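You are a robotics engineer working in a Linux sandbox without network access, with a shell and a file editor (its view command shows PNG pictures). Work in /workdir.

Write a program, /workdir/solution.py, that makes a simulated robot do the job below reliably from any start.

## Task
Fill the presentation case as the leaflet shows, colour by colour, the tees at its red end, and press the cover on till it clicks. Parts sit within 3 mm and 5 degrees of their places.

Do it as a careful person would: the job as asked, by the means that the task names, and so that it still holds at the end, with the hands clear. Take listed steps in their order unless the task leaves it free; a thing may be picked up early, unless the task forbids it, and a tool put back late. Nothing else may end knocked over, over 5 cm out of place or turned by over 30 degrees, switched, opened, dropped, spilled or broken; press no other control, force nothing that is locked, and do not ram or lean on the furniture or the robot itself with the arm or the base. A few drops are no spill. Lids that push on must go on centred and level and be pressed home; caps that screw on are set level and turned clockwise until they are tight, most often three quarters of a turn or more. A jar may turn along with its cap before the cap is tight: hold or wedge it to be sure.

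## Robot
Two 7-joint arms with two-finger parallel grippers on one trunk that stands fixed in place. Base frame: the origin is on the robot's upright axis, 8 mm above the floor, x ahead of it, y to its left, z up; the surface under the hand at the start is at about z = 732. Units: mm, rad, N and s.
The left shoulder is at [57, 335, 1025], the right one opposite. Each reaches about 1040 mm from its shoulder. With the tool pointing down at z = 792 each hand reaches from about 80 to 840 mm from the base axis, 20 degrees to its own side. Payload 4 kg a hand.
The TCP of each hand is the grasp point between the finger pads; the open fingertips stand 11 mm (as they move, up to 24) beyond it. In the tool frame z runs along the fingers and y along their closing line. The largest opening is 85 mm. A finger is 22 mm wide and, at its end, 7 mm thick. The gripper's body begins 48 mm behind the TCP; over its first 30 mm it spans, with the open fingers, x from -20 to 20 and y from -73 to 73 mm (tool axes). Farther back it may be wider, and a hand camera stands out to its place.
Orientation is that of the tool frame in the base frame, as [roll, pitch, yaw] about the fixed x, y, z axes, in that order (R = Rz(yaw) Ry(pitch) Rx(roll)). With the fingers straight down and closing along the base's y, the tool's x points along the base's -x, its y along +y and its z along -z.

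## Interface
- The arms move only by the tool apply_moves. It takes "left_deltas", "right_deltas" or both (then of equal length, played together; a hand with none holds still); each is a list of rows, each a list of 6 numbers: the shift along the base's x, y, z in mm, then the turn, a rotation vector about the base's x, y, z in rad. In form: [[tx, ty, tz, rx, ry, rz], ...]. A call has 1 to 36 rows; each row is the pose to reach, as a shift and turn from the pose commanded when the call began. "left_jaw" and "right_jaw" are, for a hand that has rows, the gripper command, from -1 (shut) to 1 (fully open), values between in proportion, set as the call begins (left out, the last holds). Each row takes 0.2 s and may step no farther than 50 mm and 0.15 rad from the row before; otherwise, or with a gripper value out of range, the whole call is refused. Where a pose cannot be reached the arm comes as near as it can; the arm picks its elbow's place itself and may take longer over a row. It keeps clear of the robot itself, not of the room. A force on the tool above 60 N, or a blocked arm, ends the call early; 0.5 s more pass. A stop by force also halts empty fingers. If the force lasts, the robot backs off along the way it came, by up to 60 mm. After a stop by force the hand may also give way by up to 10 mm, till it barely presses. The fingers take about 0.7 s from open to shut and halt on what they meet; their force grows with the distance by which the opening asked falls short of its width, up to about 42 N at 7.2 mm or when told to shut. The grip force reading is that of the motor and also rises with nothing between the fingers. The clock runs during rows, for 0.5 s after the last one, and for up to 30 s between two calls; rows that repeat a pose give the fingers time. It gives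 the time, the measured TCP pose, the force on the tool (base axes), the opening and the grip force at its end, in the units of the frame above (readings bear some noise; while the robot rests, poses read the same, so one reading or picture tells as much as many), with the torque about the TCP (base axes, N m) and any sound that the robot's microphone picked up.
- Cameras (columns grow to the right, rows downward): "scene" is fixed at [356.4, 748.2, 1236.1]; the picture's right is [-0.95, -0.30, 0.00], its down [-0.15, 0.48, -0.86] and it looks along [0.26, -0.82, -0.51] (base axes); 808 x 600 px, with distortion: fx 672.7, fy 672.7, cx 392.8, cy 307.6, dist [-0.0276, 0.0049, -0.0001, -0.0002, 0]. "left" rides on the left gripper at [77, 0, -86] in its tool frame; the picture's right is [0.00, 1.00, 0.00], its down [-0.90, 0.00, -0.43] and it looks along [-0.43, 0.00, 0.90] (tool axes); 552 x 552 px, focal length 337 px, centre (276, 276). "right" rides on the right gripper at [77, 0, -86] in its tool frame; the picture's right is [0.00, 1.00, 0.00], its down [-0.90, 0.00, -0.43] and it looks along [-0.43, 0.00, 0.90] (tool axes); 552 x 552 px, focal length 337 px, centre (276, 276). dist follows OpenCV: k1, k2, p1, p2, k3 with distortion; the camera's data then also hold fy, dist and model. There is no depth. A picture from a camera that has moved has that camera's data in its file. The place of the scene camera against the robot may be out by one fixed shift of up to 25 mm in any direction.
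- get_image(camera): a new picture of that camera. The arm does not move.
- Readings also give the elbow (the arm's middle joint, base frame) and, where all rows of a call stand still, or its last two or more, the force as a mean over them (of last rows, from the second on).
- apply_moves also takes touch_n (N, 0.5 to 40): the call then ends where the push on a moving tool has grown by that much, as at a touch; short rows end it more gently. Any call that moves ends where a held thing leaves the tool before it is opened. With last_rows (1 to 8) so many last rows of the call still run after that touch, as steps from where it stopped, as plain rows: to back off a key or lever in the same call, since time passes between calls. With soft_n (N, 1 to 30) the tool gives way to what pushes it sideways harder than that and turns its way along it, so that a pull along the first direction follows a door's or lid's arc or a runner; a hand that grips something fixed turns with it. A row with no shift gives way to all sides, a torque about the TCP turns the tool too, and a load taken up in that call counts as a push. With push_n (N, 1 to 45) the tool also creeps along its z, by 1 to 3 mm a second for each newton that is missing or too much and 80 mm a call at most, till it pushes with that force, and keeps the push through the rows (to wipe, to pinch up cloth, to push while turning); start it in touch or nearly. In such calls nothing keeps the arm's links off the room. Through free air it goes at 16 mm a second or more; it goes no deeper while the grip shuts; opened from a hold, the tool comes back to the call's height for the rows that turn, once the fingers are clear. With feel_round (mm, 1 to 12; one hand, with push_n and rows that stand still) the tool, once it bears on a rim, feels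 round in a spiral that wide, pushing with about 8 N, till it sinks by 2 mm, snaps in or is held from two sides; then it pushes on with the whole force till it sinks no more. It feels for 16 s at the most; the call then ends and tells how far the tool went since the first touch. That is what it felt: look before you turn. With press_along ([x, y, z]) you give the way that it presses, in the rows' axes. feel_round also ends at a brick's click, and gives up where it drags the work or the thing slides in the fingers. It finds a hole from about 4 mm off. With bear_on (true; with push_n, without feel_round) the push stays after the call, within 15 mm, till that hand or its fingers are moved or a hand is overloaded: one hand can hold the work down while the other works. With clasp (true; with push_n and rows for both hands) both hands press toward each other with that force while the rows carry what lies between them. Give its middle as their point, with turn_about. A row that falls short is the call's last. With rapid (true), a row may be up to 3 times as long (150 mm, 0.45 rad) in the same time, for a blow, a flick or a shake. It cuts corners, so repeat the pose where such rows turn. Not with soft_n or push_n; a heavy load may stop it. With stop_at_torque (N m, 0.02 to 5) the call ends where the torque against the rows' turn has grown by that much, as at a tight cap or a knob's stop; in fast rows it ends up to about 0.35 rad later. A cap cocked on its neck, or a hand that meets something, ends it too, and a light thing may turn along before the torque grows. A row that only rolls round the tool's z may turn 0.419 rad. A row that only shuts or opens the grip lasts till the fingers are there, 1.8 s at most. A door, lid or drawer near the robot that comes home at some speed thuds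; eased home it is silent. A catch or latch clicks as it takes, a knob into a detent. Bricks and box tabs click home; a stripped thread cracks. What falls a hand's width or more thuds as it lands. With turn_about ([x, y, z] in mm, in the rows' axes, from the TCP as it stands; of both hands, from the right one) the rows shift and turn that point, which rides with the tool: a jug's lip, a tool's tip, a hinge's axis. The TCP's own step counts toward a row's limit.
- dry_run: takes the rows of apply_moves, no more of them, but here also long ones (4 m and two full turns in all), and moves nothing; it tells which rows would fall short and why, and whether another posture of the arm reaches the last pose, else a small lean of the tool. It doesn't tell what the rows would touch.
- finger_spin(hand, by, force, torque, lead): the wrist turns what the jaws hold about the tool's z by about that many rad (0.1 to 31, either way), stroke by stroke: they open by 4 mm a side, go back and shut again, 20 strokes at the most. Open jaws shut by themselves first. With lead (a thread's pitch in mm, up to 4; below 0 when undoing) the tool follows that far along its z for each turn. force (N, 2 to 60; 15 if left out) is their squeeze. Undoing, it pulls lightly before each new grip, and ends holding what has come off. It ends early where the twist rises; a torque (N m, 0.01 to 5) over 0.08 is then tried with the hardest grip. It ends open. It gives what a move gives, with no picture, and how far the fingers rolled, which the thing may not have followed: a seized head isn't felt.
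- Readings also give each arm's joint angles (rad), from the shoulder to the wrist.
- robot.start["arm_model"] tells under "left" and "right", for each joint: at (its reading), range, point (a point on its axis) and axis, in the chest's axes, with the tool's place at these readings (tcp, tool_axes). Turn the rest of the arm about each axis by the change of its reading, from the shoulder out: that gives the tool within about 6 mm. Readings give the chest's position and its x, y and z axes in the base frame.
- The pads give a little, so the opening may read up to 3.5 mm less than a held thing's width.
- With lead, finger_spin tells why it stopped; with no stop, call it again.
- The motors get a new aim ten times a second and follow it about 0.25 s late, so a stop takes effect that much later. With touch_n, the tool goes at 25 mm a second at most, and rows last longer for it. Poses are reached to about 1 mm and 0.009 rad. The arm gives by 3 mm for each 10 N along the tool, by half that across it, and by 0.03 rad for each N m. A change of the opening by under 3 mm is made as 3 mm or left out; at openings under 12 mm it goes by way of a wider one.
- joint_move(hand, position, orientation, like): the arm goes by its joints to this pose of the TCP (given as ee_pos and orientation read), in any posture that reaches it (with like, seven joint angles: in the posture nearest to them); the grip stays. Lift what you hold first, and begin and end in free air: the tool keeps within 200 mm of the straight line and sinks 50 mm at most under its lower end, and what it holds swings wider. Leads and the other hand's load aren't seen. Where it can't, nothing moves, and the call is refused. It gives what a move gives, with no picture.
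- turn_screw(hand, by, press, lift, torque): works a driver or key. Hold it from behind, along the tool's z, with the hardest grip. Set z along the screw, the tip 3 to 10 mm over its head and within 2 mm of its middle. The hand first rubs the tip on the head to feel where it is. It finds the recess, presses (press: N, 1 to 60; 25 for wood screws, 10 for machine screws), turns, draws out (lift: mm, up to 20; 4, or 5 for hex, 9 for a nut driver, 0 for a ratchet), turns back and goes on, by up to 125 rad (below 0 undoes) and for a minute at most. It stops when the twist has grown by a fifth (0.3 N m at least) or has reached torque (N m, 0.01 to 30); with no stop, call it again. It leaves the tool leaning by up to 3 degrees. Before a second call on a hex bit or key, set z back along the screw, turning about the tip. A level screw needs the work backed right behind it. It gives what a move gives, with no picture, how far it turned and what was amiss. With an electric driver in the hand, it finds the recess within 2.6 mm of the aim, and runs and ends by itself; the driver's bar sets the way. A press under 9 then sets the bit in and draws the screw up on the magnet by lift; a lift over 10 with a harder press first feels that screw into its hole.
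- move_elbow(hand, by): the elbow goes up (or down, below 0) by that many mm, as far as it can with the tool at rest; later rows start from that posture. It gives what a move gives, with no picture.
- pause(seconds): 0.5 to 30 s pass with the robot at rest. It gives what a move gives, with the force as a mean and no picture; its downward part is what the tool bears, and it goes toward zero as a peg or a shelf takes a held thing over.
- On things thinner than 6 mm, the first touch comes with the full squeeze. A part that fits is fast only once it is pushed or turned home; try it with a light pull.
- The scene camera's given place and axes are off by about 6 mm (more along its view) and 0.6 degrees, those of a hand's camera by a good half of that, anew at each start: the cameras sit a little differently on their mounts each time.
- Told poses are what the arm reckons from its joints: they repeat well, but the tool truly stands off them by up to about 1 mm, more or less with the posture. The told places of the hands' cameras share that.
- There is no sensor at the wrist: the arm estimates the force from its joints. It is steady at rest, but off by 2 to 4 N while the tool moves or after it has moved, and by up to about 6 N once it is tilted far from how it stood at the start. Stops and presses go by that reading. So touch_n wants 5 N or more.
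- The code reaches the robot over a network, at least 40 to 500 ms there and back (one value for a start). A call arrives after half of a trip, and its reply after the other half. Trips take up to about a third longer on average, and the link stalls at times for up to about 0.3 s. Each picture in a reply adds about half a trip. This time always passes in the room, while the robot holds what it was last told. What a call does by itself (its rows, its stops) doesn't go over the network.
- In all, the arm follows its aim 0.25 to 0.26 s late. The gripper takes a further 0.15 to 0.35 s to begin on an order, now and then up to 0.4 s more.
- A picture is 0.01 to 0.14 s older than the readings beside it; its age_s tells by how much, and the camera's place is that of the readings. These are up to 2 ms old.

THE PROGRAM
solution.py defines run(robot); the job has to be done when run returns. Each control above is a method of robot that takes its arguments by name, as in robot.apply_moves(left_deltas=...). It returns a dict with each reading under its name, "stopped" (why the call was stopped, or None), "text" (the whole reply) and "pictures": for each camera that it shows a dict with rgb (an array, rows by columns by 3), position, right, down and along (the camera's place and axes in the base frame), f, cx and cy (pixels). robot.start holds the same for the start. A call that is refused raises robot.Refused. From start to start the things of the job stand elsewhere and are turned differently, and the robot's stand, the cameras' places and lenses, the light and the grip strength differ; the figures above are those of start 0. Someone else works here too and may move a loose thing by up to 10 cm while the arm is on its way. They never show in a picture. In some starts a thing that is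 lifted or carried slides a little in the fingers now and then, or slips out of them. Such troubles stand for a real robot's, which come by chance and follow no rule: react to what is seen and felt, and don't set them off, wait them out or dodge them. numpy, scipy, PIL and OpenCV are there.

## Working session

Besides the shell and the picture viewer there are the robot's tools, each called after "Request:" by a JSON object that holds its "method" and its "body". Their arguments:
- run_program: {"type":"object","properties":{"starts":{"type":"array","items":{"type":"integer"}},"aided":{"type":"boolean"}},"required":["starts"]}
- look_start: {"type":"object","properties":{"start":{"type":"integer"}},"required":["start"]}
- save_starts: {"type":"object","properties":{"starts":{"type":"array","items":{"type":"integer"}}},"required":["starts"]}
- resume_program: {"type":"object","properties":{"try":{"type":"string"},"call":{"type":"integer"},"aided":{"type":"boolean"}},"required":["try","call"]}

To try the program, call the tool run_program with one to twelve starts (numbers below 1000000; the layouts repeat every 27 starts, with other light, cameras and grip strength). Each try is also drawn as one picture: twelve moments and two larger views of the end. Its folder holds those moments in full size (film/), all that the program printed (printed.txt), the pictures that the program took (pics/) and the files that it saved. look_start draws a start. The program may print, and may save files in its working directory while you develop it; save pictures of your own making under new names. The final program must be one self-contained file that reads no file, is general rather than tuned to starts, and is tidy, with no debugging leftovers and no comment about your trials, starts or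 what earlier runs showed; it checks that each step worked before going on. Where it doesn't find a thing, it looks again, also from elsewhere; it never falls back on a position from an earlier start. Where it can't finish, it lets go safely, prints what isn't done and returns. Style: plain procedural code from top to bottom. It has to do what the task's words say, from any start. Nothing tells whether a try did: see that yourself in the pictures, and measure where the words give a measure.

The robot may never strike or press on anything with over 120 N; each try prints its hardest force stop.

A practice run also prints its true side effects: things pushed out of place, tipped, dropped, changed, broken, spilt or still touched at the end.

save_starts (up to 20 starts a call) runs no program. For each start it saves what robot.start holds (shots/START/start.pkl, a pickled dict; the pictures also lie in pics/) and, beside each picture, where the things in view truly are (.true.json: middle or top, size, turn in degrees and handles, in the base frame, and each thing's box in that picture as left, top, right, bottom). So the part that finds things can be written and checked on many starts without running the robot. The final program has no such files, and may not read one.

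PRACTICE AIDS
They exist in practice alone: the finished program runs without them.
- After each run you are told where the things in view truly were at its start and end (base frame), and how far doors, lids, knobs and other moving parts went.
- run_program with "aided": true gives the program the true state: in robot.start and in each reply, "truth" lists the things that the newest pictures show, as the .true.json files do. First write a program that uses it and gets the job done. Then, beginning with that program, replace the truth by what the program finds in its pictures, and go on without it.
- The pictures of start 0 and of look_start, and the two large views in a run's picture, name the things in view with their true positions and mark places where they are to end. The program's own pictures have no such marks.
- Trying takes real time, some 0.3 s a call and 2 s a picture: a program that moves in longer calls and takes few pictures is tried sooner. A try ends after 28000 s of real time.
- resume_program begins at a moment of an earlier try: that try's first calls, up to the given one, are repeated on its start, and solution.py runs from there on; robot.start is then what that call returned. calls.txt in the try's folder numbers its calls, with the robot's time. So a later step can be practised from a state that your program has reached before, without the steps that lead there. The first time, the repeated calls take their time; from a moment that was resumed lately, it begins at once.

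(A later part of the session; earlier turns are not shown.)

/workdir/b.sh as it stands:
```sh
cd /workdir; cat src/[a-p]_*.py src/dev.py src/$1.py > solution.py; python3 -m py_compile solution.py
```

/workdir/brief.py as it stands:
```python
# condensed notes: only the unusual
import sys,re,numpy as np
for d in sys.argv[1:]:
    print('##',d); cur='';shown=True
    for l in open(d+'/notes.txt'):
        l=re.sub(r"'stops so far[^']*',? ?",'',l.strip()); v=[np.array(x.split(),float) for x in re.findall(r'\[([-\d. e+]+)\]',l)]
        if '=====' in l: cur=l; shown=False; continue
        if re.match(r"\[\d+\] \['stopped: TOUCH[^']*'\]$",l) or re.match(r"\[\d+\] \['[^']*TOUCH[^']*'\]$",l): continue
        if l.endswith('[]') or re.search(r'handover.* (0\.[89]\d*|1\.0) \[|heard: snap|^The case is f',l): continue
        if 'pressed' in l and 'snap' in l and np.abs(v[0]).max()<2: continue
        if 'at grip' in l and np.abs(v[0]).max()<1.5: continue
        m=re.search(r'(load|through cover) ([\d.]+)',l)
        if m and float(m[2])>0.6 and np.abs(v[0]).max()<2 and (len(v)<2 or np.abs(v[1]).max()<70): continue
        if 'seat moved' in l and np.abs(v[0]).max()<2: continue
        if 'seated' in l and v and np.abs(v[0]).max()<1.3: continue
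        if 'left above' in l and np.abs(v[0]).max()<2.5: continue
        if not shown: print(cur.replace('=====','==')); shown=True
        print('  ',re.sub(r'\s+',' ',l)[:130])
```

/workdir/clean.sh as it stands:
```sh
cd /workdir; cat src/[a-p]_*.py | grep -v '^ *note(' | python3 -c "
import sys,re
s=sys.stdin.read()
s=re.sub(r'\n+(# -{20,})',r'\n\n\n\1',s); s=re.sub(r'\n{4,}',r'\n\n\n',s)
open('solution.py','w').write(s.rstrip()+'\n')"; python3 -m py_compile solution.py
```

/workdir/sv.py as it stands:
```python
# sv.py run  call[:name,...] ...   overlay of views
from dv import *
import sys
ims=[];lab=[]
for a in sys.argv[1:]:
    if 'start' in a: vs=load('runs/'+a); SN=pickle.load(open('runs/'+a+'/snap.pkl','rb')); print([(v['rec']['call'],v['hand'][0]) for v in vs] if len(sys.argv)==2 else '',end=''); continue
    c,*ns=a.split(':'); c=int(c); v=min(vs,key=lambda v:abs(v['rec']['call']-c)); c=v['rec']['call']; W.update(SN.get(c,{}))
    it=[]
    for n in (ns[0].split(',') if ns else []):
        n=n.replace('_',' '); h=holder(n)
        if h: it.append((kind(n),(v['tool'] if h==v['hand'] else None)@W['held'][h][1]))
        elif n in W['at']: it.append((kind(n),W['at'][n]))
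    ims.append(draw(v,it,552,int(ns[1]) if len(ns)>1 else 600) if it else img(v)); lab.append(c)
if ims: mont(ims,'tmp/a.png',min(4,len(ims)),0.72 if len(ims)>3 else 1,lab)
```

View /workdir/runs/032_start219/film.png

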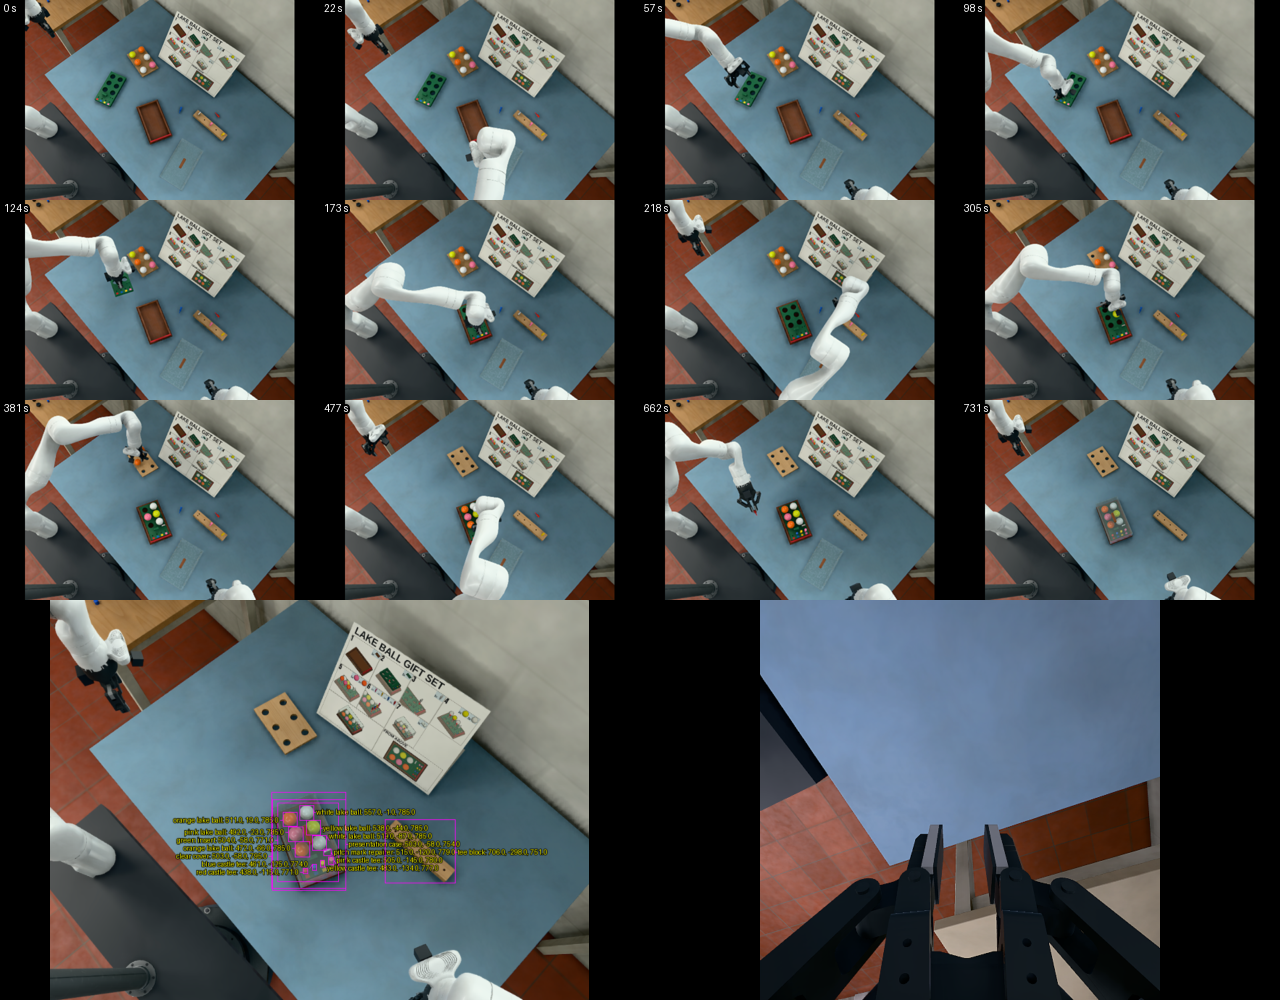

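```bash
cd /workdir && cp solution.py tmp/final_v1.py && sh b.sh x5 && tail -5 solution.py && cat lg.py
```

```text
def run(robot):
    try: _run(robot)
    except Exception:
        import traceback; print(traceback.format_exc()); raise
    finally: note('END',W['reading']['t']); dump_all()
import pickle,sys,numpy as np
np.set_printoptions(precision=1,suppress=True,linewidth=200)
L=pickle.load(open(sys.argv[1]+'/log.pkl','rb'))
for n,name,a,r in L:
    if int(sys.argv[2])<=n<=int(sys.argv[3]):
        if name=='get_image': print(n,'img',a['camera']); continue
        h=a.get('hand') or ('left' if 'left_deltas' in a else 'right'); d=a.get(h+'_deltas',[[0]*6])
        print(n,r['t'],h[0],name if name!='apply_moves' else '',len(d),np.array(d[-1][:3]),{k:round(v,2) if isinstance(v,float) else v for k,v in a.items() if 'deltas' not in k and k not in('like','position','orientation')},r[h+'_ee_pos'],'F',r[h+'_contact_force'],'w',r[h+'_grip_width'],r[h+'_grip_force'],r['stopped'] or '')
```

Request:
{"method": "run_program", "body": {"starts": [219,203], "aided": true}}

```text
start 219: the program ran to its end; ended at 692 s after 310 calls; force stops 0; side effects: none; picture: runs/033_start219/film.png
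truly, at the start (base frame, mm): presentation case middle [505.0, -58.0, 754.0], turned -115.0 degrees; green insert middle [466.0, 265.0, 760.0], turned -161.0 degrees; white lake ball middle [764.0, 259.0, 766.0], turned 60.0 degrees; yellow lake ball middle [714.0, 337.0, 766.0], turned 56.0 degrees; white lake ball middle [686.0, 211.0, 766.0], turned 64.0 degrees; orange lake ball middle [699.0, 274.0, 766.0], turned 60.0 degrees; pink lake ball middle [750.0, 197.0, 766.0], turned 65.0 degrees; orange lake ball middle [778.0, 322.0, 766.0], turned 53.0 degrees; pitch mark repairer middle [704.0, -214.0, 769.0], turned -89.0 degrees; red castle tee middle [785.0, -288.0, 746.0], turned -9.0 degrees; blue castle tee middle [657.0, -121.0, 746.0], turned 115.0 degrees; yellow castle tee middle [707.0, -382.0, 768.0], turned -89.0 degrees; pink castle tee middle [706.0, -299.0, 770.0], turned -89.0 degrees; clear cover middle [436.0, -325.0, 783.0], turned -168.0 degrees
truly, at the end (base frame, mm): presentation case middle [503.0, -57.0, 754.0], turned -115.0 degrees; green insert middle [503.0, -57.0, 771.0], turned -115.0 degrees; white lake ball middle [518.0, -86.0, 785.0], turned 66.0 degrees; yellow lake ball middle [538.0, -43.0, 785.0], turned 1.0 degrees; white lake ball middle [557.0, -1.0, 785.0], turned 59.0 degrees; orange lake ball middle [511.0, 21.0, 785.0], turned 55.0 degrees; pink lake ball middle [492.0, -22.0, 785.0], turned 20.0 degrees; orange lake ball middle [472.0, -65.0, 785.0], turned -22.0 degrees; pitch mark repairer middle [514.0, -119.0, 779.0], turned -115.0 degrees; red castle tee middle [436.0, -113.0, 771.0], turned 66.0 degrees; blue castle tee middle [459.0, -123.0, 774.0], turned -164.0 degrees; yellow castle tee middle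 [482.0, -134.0, 777.0], turned -15.0 degrees; pink castle tee middle [504.0, -144.0, 780.0], turned -45.0 degrees; clear cover middle [503.0, -57.0, 795.0], turned -115.0 degrees; tee block middle [706.0, -298.0, 751.0], turned -89.0 degrees

start 203: the program ran to its end; ended at 1057 s after 391 calls; force stops 0; side effects: none; picture: runs/033_start203/film.png
truly, at the start (base frame, mm): presentation case middle [591.0, -21.0, 745.0], turned 2.0 degrees; green insert middle [531.0, 280.0, 750.0], turned -95.0 degrees; white lake ball middle [730.0, 178.0, 757.0], turned 77.0 degrees; yellow lake ball middle [656.0, 237.0, 757.0], turned 74.0 degrees; white lake ball middle [668.0, 107.0, 757.0], turned 82.0 degrees; orange lake ball middle [663.0, 172.0, 757.0], turned 77.0 degrees; pink lake ball middle [735.0, 113.0, 757.0], turned 77.0 degrees; orange lake ball middle [723.0, 243.0, 757.0], turned 77.0 degrees; pitch mark repairer middle [677.0, -255.0, 760.0], turned -85.0 degrees; red castle tee middle [758.0, -248.0, 736.0], turned 0.0 degrees; blue castle tee middle [704.0, -227.0, 736.0], turned 55.0 degrees; yellow castle tee middle [691.0, -429.0, 758.0], turned -85.0 degrees; pink castle tee middle [684.0, -343.0, 761.0], turned -85.0 degrees; clear cover middle [513.0, -316.0, 774.0], turned 94.0 degrees; ball rest middle [696.0, 175.0, 735.0], turned -85.0 degrees; tee block middle [684.0, -342.0, 742.0], turned -85.0 degrees
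truly, at the end (base frame, mm): presentation case middle [605.0, -16.0, 745.0], turned 3.0 degrees; green insert middle [605.0, -16.0, 762.0], turned 4.0 degrees; white lake ball middle [625.0, 12.0, 776.0], turned 42.0 degrees; yellow lake ball middle [576.0, 8.0, 776.0], turned 28.0 degrees; white lake ball middle [527.0, 5.0, 776.0], turned 84.0 degrees; orange lake ball middle [531.0, -48.0, 776.0], turned 70.0 degrees; pink lake ball middle [580.0, -44.0, 776.0], turned 70.0 degrees; orange lake ball middle [628.0, -41.0, 776.0], turned 61.0 degrees; pitch mark repairer middle [657.0, 24.0, 770.0], turned 4.0 degrees; red castle tee middle [690.0, -48.0, 762.0], turned -166.0 degrees; blue castle tee middle [688.0, -22.0, 765.0], turned 93.0 degrees; yellow castle tee middle [686.0, 3.0, 768.0], turned -136.0 degrees; pink castle tee middle [684.0, 27.0, 771.0], turned -37.0 degrees; clear cover middle [605.0, -16.0, 786.0], turned -176.0 degrees; tee block middle [684.0, -342.0, 742.0], turned -85.0 degrees
```

```bash
cd /workdir && sh clean.sh && md5sum solution.py tmp/final_v1.py; ./py brief.py runs/033_start219; ./py brief.py runs/033_start203; cut -c1-200 runs/033_start203/printed.txt | head -150
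```

```text
fe30044dc5c25b650501ff1e3ef192a1  solution.py
fe30044dc5c25b650501ff1e3ef192a1  tmp/final_v1.py
## runs/033_start219
36 == insert 82.4
   Trying again: the insert is not where it was
92 == yellow ball 2 188.1
   103 load 0.96 [ 0.19 0.29 -3.11] [0. 0. 0.]
108 == white ball 1 224.6
   118 load 0.99 [-0.65 -0.45 -4.42] [0. 0. 0.]
153 == orange ball 4 318.0
   163 load 0.97 [-1.15 0.1 -3.84] [0. 0. 0.]
282 == cover 623.7
   [290] ['stopped in row 4 (right hand): the held thing left the tool']
   Trying again: the cover has left the fingers
   310 END 692.4
## runs/033_start203
32 == insert 78.7
   52 seated insert [-1.01 -1.37 0.67]
69 == repairer 158.2
   80 left above [0.47 0.94 5.59] [-0.7 -1.5 1.2]
84 == yellow ball 2 194.4
   95 seat moved [-2.06 0.98 1.67]
145 == orange ball 4 341.7
   155 load 0.96 [-0.27 0.07 -2.66] [0. 0. 0.]
175 == pink tee 416.7
   185 load 0.49 [1.05 0.11 0. ] [7.72 9.74 0.01]
   185 seat moved [ 2.09 -0.16 -0.7 ]
191 == blue tee 460.6
   Trying again: the fingers missed the blue tee
   229 at grip right [-0.76 0.56 1.61] lean 0.0
   253 handover [365. -25. 806.09] 0.77 [1.99 0.64 0.75] [-0. -0.01 0. ]
   [261] ['heard: thud', 'stopped in row 8 (right hand): the held thing left the tool']
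   Trying again: the blue tee has left the fingers
   271 at grip right [0.04 0.01 1.53] lean 0.2
   [272] ['stopped in row 1 (right hand): the held thing left the tool']
   Trying again: the blue tee is not where it was
   304 handover [360. 0. 806.09] 0.76 [2.3 1.51 0.51] [-0.01 -0.01 0. ]
   314 seat moved [14.67 4.23 -0.39]
   Trying again: the case is not where it was
338 == red tee 910.7
   346 at grip right [0.17 0.49 1.62] lean 0.0
372 == cover 1003.0
   381 through cover 0.84 [ 2.36 -0.17 0. ]
   381 seat moved [ 2.36 -0.17 0. ]
   388 pressed [ 0.7 0.67 -2.17] {'snap'}
   391 END 1057.0
```

```bash
cd /workdir && ./py lg.py runs/033_start203 255 316 | cut -c1-200; cat track.py; ./py track.py runs/033_start203 case "presentation case" | tail -50
```

```text
255 654.6 r  8 [  0.3  13.4 -14.4] {'touch_n': 8.0} [366.0, -53.5, 831.3] F [0.0, 0.3, -0.4] w 22.4 0.0 
256 656.8 r  4 [0. 0. 0.] {'right_jaw': -1.0} [366.1, -53.6, 831.4] F [0.2, 0.5, -0.3] w 11.2 43.7 
257 659.0 l  4 [0. 0. 0.] {'left_jaw': -0.5} [364.7, -3.5, 808.9] F [1.4, -1.4, -1.7] w 22.0 0.1 
258 661.7 l  9 [-0.9 64.  63.3] {} [363.5, 61.5, 871.8] F [-2.1, -2.3, -1.6] w 22.0 0.1 
259 663.9 r  6 [  0.3 -35.1  35.7] {} [366.9, -88.9, 866.2] F [0.0, 0.2, -0.2] w 11.2 43.9 
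260 668.0 l  15 [ 36.5 438.6 129.4] {} [399.7, 500.1, 1001.4] F [-0.8, 0.4, -2.6] w 22.0 0.0 
261 670.5 r  16 [308.7  57.6  19.4] {} [495.5, -63.5, 886.5] F [0.2, -0.5, 2.1] w 0.0 32.3 stopped in row 8 (right hand): the held thing left the tool; the commanded pose is now the measured one
262 675.9 r  22 [-86.6 -17.6  44.6] {'right_jaw': 1.0} [409.5, -81.2, 931.7] F [0.8, 0.9, 0.4] w 85.1 0.1 
263 679.2 r  12 [-48.3  -9.5  -0.6] {'right_jaw': 1.0} [360.8, -90.7, 930.4] F [1.2, 0.9, 1.0] w 85.1 0.1 
264 img right
265 684.1 r  14 [112.2 -79.5  30.7] {'right_jaw': 1.0} [473.0, -170.3, 960.5] F [1.1, 0.2, 2.3] w 85.1 0.0 
266 img right
267 707.4 r  15 [ -12.4  135.8 -117.7] {'right_jaw': 1.0} [460.0, -34.3, 842.4] F [1.2, -0.5, 1.3] w 85.1 0.1 
268 709.8 r  7 [  0.6  -0.2 -29. ] {'touch_n': 12} [461.3, -33.9, 814.5] F [1.1, 0.0, 1.6] w 85.1 0.1 
269 img right
270 713.3 r  9 [ -1.1  -0.8 -35.1] {'touch_n': 12, 'right_jaw': 0.27} [460.5, -35.5, 778.9] F [0.0, -0.2, 2.0] w 54.3 0.1 
271 717.8 r  17 [ -0.3   0.8 -30.5] {'touch_n': 6.0} [459.9, -34.7, 751.9] F [0.2, -1.2, 1.3] w 54.3 0.2 stopped in row 17 (right hand): the force on the tool changed by as much as was asked; the comm
272 719.8 r  4 [0. 0. 0.] {'right_jaw': -1.0} [460.2, -34.4, 755.8] F [1.5, -1.7, 1.5] w 11.7 44.1 stopped in row 1 (right hand): the held thing left the tool; the commanded pose is now the measured o
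273 722.2 r  7 [ 0.  0. 26.] {} [459.8, -34.1, 781.9] F [0.4, -0.4, 1.9] w 11.7 43.9 
274 725.2 r  10 [-54.2 -97.9  77.2] {} [406.0, -132.4, 859.2] F [1.5, 0.1, 1.7] w 11.7 43.6 
275 729.5 r  16 [ -0.4   0.4 -72.4] {'touch_n': 12} [405.6, -132.1, 786.7] F [1.4, 0.4, 1.7] w 11.7 43.7 
276 733.4 r  17 [ -0.    0.1 -39.9] {'touch_n': 6.0} [405.7, -131.7, 755.7] F [0.1, 1.2, 2.2] w 11.7 43.9 stopped in row 15 (right hand): the force on the tool changed by as much as was asked; the com
277 735.5 r  4 [0. 0. 0.] {'right_jaw': -0.47} [405.8, -131.8, 755.9] F [-0.3, 1.4, 1.7] w 23.1 0.0 
278 738.1 r  8 [ 0.  0. 60.] {} [405.8, -131.9, 816.1] F [1.0, 1.0, 1.7] w 23.1 0.1 
279 743.5 r  22 [  88.9 -198.    85. ] {'right_jaw': 1.0} [494.4, -330.3, 901.2] F [1.0, 0.3, 1.6] w 85.1 0.1 
280 746.7 r  11 [  46.8 -103.1   -0.1] {'right_jaw': 1.0} [541.1, -433.2, 900.4] F [-0.1, 0.9, 1.7] w 85.1 0.2 
281 img right
282 750.3 r  8 [-141.1  -66.8  100.7] {} [400.3, -500.2, 1000.9] F [0.8, -0.1, 0.9] w 85.1 0.0 
283 755.9 l  22 [   4.8 -578.7    0. ] {'left_jaw': 1.0} [404.5, -79.2, 1001.8] F [-0.2, -0.9, -1.6] w 85.1 0.1 
284 758.3 l  7 [   0.2  -68.1 -157.6] {'left_jaw': 1.0} [403.6, -147.4, 842.8] F [0.2, -1.1, -2.1] w 85.1 0.0 
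285 760.8 l  7 [  1.1   0.1 -27.2] {'touch_n': 12} [405.5, -147.3, 816.4] F [0.8, -0.4, -4.4] w 85.1 0.0 
286 img left
287 767.2 l  21 [ -5.5 647.3 184.7] {} [399.8, 500.5, 1001.1] F [-0.3, -1.3, -1.7] w 85.1 0.1 
288 772.7 r  22 [-14.5 117.9   0. ] {'right_jaw': 1.0} [385.9, -381.4, 1000.7] F [1.0, -0.7, 0.6] w 85.1 0.0 
289 776.5 r  13 [ -7.5  58.8 -69.6] {'right_jaw': 1.0} [378.1, -322.8, 931.5] F [-0.1, -1.0, 1.4] w 85.1 0.1 
290 img right
291 781.1 r  8 [  21.9 -177.2   69.6] {} [399.9, -500.3, 1001.2] F [-0.5, 0.5, 2.1] w 85.1 0.1 
292 786.2 l  20 [  21.5 -641.4 -156.7] {'left_jaw': 1.0} [421.3, -141.5, 844.3] F [-2.0, -0.5, -2.3] w 85.1 0.1 
293 788.7 l  7 [  0.1   0.1 -28.6] {'touch_n': 12} [421.1, -141.2, 815.6] F [-1.2, -1.6, -2.4] w 85.1 0.1 
294 img left
295 792.0 l  8 [ -0.7   2.7 -33.9] {'touch_n': 12, 'left_jaw': -0.63} [420.9, -139.0, 781.6] F [0.4, -1.2, -3.8] w 16.1 0.1 
296 796.2 l  17 [ -0.5   0.5 -30.9] {'touch_n': 6.0} [420.7, -138.5, 754.5] F [0.0, -1.0, -0.9] w 16.1 0.1 stopped in row 16 (left hand): the force on the tool changed by as much as was asked; the com
297 798.4 l  4 [0. 0. 0.] {'left_jaw': -1.0} [420.7, -138.6, 754.5] F [0.1, -1.3, -1.5] w 4.8 40.2 
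298 800.9 l  7 [ 0.  0. 26.] {} [420.1, -137.9, 780.7] F [-0.1, -1.0, -2.3] w 4.8 40.5 
299 807.6 l  21 [-60.  160.2  77.3] {} [360.2, 22.3, 858.3] F [0.3, -1.9, -1.2] w 4.8 40.6 
300 810.8 l  11 [ -0.1   0.  -49.7] {'touch_n': 12} [360.3, 21.9, 808.3] F [-1.4, -0.8, -1.6] w 4.8 40.4 
301 816.3 r  22 [-24.5 256.    0. ] {'right_jaw': 0.06} [375.7, -243.5, 1001.3] F [0.6, 0.0, 0.2] w 45.1 0.0 
302 820.4 r  16 [ -14.9  154.  -106.5] {'right_jaw': 0.06} [360.0, -90.5, 894.4] F [-0.1, 0.7, 0.3] w 45.1 0.0 
303 824.0 r  13 [  0.9  40.  -38.3] {'touch_n': 12} [361.2, -50.2, 856.4] F [-0.9, 0.4, 0.8] w 45.1 0.1 
304 img right
305 826.5 r  4 [  1.4   8.7 -11.8] {'right_jaw': -0.47} [363.5, -41.2, 844.4] F [0.2, -0.5, -0.3] w 22.4 0.0 
306 829.0 r  8 [ -1.1  13.7 -14.1] {'touch_n': 8.0} [362.3, -27.5, 831.2] F [-1.0, -0.2, -1.5] w 22.4 0.1 
307 831.4 r  4 [0. 0. 0.] {'right_jaw': -1.0} [362.2, -27.7, 830.7] F [0.9, -0.1, -0.5] w 11.7 43.8 
308 833.8 l  4 [0. 0. 0.] {'left_jaw': -0.49} [360.1, 22.1, 808.4] F [-0.7, -2.1, -2.6] w 22.0 0.0 
309 836.6 l  9 [-0.3 63.7 63.6] {} [359.6, 85.9, 871.7] F [-2.2, -3.2, -0.2] w 22.0 0.0 
310 838.8 r  6 [  0.3 -34.8  35.9] {} [362.3, -62.2, 866.0] F [-0.9, -0.7, -0.2] w 11.7 43.5 
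311 842.8 l  14 [ 40.5 414.4 129.5] {} [400.6, 500.4, 1001.1] F [0.8, -0.5, -1.8] w 22.0 0.0 
312 846.9 r  16 [313.2  30.7  19.2] {} [675.3, -31.6, 885.0] F [1.6, 0.0, 1.6] w 11.7 43.4 
313 849.7 r  9 [  0.    0.2 -35.6] {'touch_n': 12} [675.0, -31.7, 849.7] F [0.9, 0.1, 1.8] w 11.7 43.9 
314 img right
315 852.8 r  4 [14.4  4.9 35.5] {} [689.4, -26.3, 885.2] F [0.4, 0.0, 0.5] w 11.7 43.7 
316 855.6 r  9 [ -0.   -0.5 -36.2] {'touch_n': 12} [689.8, -26.8, 849.5] F [1.2, -0.8, 1.4] w 11.7 44.0 
from dv import *
import sys
d=sys.argv[1]; name=sys.argv[2]; tn=sys.argv[3]
vs=load('runs/'+d); SN=pickle.load(open('runs/'+d+'/snap.pkl','rb'))
last=None
for v in vs:
    c=v['rec']['call']; P=SN.get(c,{}).get('at',{}).get(name)
    t=[x for x in (v['rec']['truth'] or []) if tn in x['name']]
    s=(None if P is None else (tuple(np.round(P[:3,3])),round(np.degrees(bearing(P[:3,0])))), [(tuple(np.round(x['centre'])),x.get('turn',x.get('turned'))) for x in t])
    if s!=last: print(c,v['hand'],str(s).replace('np.float64','')); last=sTraceback (most recent call last):
  File "/workdir/track.py", line 1, in <module>
    from dv import *
  File "/workdir/dv.py", line 13, in <module>
    import solution; _make_view0=solution._make_view
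                                 ^^^^^^^^^^^^^^^^^^^
AttributeError: module 'solution' has no attribute '_make_view'. Did you mean: 'make_view'?
```

```bash
cd /workdir && sh b.sh x5 && ./py track.py 033_start203 case "presentation case" | tail -30; ./py track.py 033_start203 "blue tee" "blue castle" | tail -20;  ./py sv.py 033_start203 264 266 269 286; sh clean.sh; md5sum solution.py
```

```text
3 right (None, [(((591.0), (-21.0), (745.0)), None)])
30 left ((((590.0), (-20.0), (731.0)), 2), [(((591.0), (-21.0), (745.0)), None)])
32 left ((((590.0), (-21.0), (731.0)), 2), [(((591.0), (-21.0), (745.0)), None)])
52 left ((((592.0), (-20.0), (731.0)), 2), [(((592.0), (-20.0), (745.0)), None)])
55 right ((((592.0), (-20.0), (735.0)), 2), [(((592.0), (-20.0), (745.0)), None)])
57 right ((((591.0), (-20.0), (735.0)), 2), [(((592.0), (-20.0), (745.0)), None)])
60 right ((((590.0), (-17.0), (734.0)), 2), [(((592.0), (-20.0), (745.0)), None)])
62 right ((((593.0), (-20.0), (736.0)), 2), [(((592.0), (-20.0), (745.0)), None)])
64 right ((((593.0), (-18.0), (735.0)), 2), [(((592.0), (-20.0), (745.0)), None)])
66 right ((((595.0), (-18.0), (735.0)), 2), [(((592.0), (-20.0), (745.0)), None)])
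69 right ((((594.0), (-20.0), (729.0)), 2), [(((592.0), (-20.0), (745.0)), None)])
78 right ((((593.0), (-20.0), (729.0)), 2), [(((592.0), (-20.0), (745.0)), None)])
84 right ((((594.0), (-20.0), (729.0)), 2), [(((592.0), (-20.0), (745.0)), None)])
95 left ((((592.0), (-19.0), (731.0)), 2), [(((592.0), (-20.0), (745.0)), None)])
160 left ((((592.0), (-19.0), (731.0)), 1), [(((592.0), (-20.0), (745.0)), None)])
170 left ((((592.0), (-19.0), (731.0)), 2), [(((592.0), (-20.0), (745.0)), None)])
175 left ((((592.0), (-19.0), (730.0)), 2), [(((592.0), (-20.0), (745.0)), None)])
185 right ((((594.0), (-19.0), (730.0)), 2), [(((592.0), (-20.0), (745.0)), None)])
191 right ((((594.0), (-20.0), (729.0)), 2), [(((592.0), (-20.0), (745.0)), None)])
264 right ((((592.0), (-20.0), (731.0)), 2), [(((592.0), (-20.0), (745.0)), None)])
281 right ((((592.0), (-20.0), (731.0)), 2), [(((606.0), (-17.0), (745.0)), None)])
314 right ((((607.0), (-18.0), (729.0)), 4), [(((606.0), (-17.0), (745.0)), None)])
317 right ((((607.0), (-18.0), (731.0)), 4), [(((606.0), (-17.0), (745.0)), None)])
323 right ((((607.0), (-18.0), (731.0)), 3), [(((606.0), (-17.0), (745.0)), None)])
332 right ((((607.0), (-19.0), (731.0)), 4), [(((606.0), (-17.0), (745.0)), None)])
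338 right ((((606.0), (-18.0), (731.0)), 4), [(((606.0), (-17.0), (745.0)), None)])
364 left ((((604.0), (-18.0), (732.0)), 4), [(((606.0), (-17.0), (745.0)), None)])
370 left ((((604.0), (-17.0), (732.0)), 4), [(((606.0), (-17.0), (745.0)), None)])
381 right ((((606.0), (-17.0), (732.0)), 4), [(((606.0), (-17.0), (745.0)), None)])
224 right ((((497.0), (-121.0), (737.0)), 22), [(((497.0), (-120.0), (736.0)), None)])
227 right ((((497.0), (-120.0), (737.0)), 22), [(((497.0), (-120.0), (736.0)), None)])
239 right ((((403.0), (-133.0), (737.0)), -55), [(((404.0), (-132.0), (736.0)), None)])
243 left ((((403.0), (-134.0), (737.0)), -55), [(((404.0), (-132.0), (736.0)), None)])
253 right (None, [(((366.0), (-27.0), (808.0)), None)])
264 right ((((461.0), (-36.0), (737.0)), 118), [(((459.0), (-34.0), (736.0)), None)])
281 right ((((405.0), (-134.0), (737.0)), 2), [(((407.0), (-132.0), (736.0)), None)])
286 left ((((408.0), (-133.0), (737.0)), 156), [(((407.0), (-132.0), (736.0)), None)])
290 right ((((409.0), (-136.0), (737.0)), 156), [(((407.0), (-132.0), (736.0)), None)])
294 left ((((408.0), (-133.0), (737.0)), 156), [(((407.0), (-132.0), (736.0)), None)])
304 right (None, [(((361.0), (-3.0), (807.0)), None)])
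314 right (None, [(((673.0), (-31.0), (815.0)), None)])
317 right (None, [(((689.0), (-27.0), (815.0)), None)])
323 right ((((691.0), (-27.0), (763.0)), 3), [(((689.0), (-26.0), (765.0)), None)])
332 right ((((691.0), (-27.0), (762.0)), 3), [(((689.0), (-26.0), (765.0)), None)])
338 right ((((691.0), (-26.0), (763.0)), 3), [(((689.0), (-25.0), (765.0)), None)])
364 left ((((689.0), (-26.0), (764.0)), 3), [(((689.0), (-25.0), (765.0)), None)])
370 left ((((688.0), (-25.0), (764.0)), 4), [(((689.0), (-24.0), (765.0)), None)])
372 left ((((688.0), (-25.0), (764.0)), 3), [(((689.0), (-24.0), (765.0)), None)])
381 right ((((690.0), (-25.0), (764.0)), 3), [(((689.0), (-24.0), (765.0)), None)])
fe30044dc5c25b650501ff1e3ef192a1  solution.py
```

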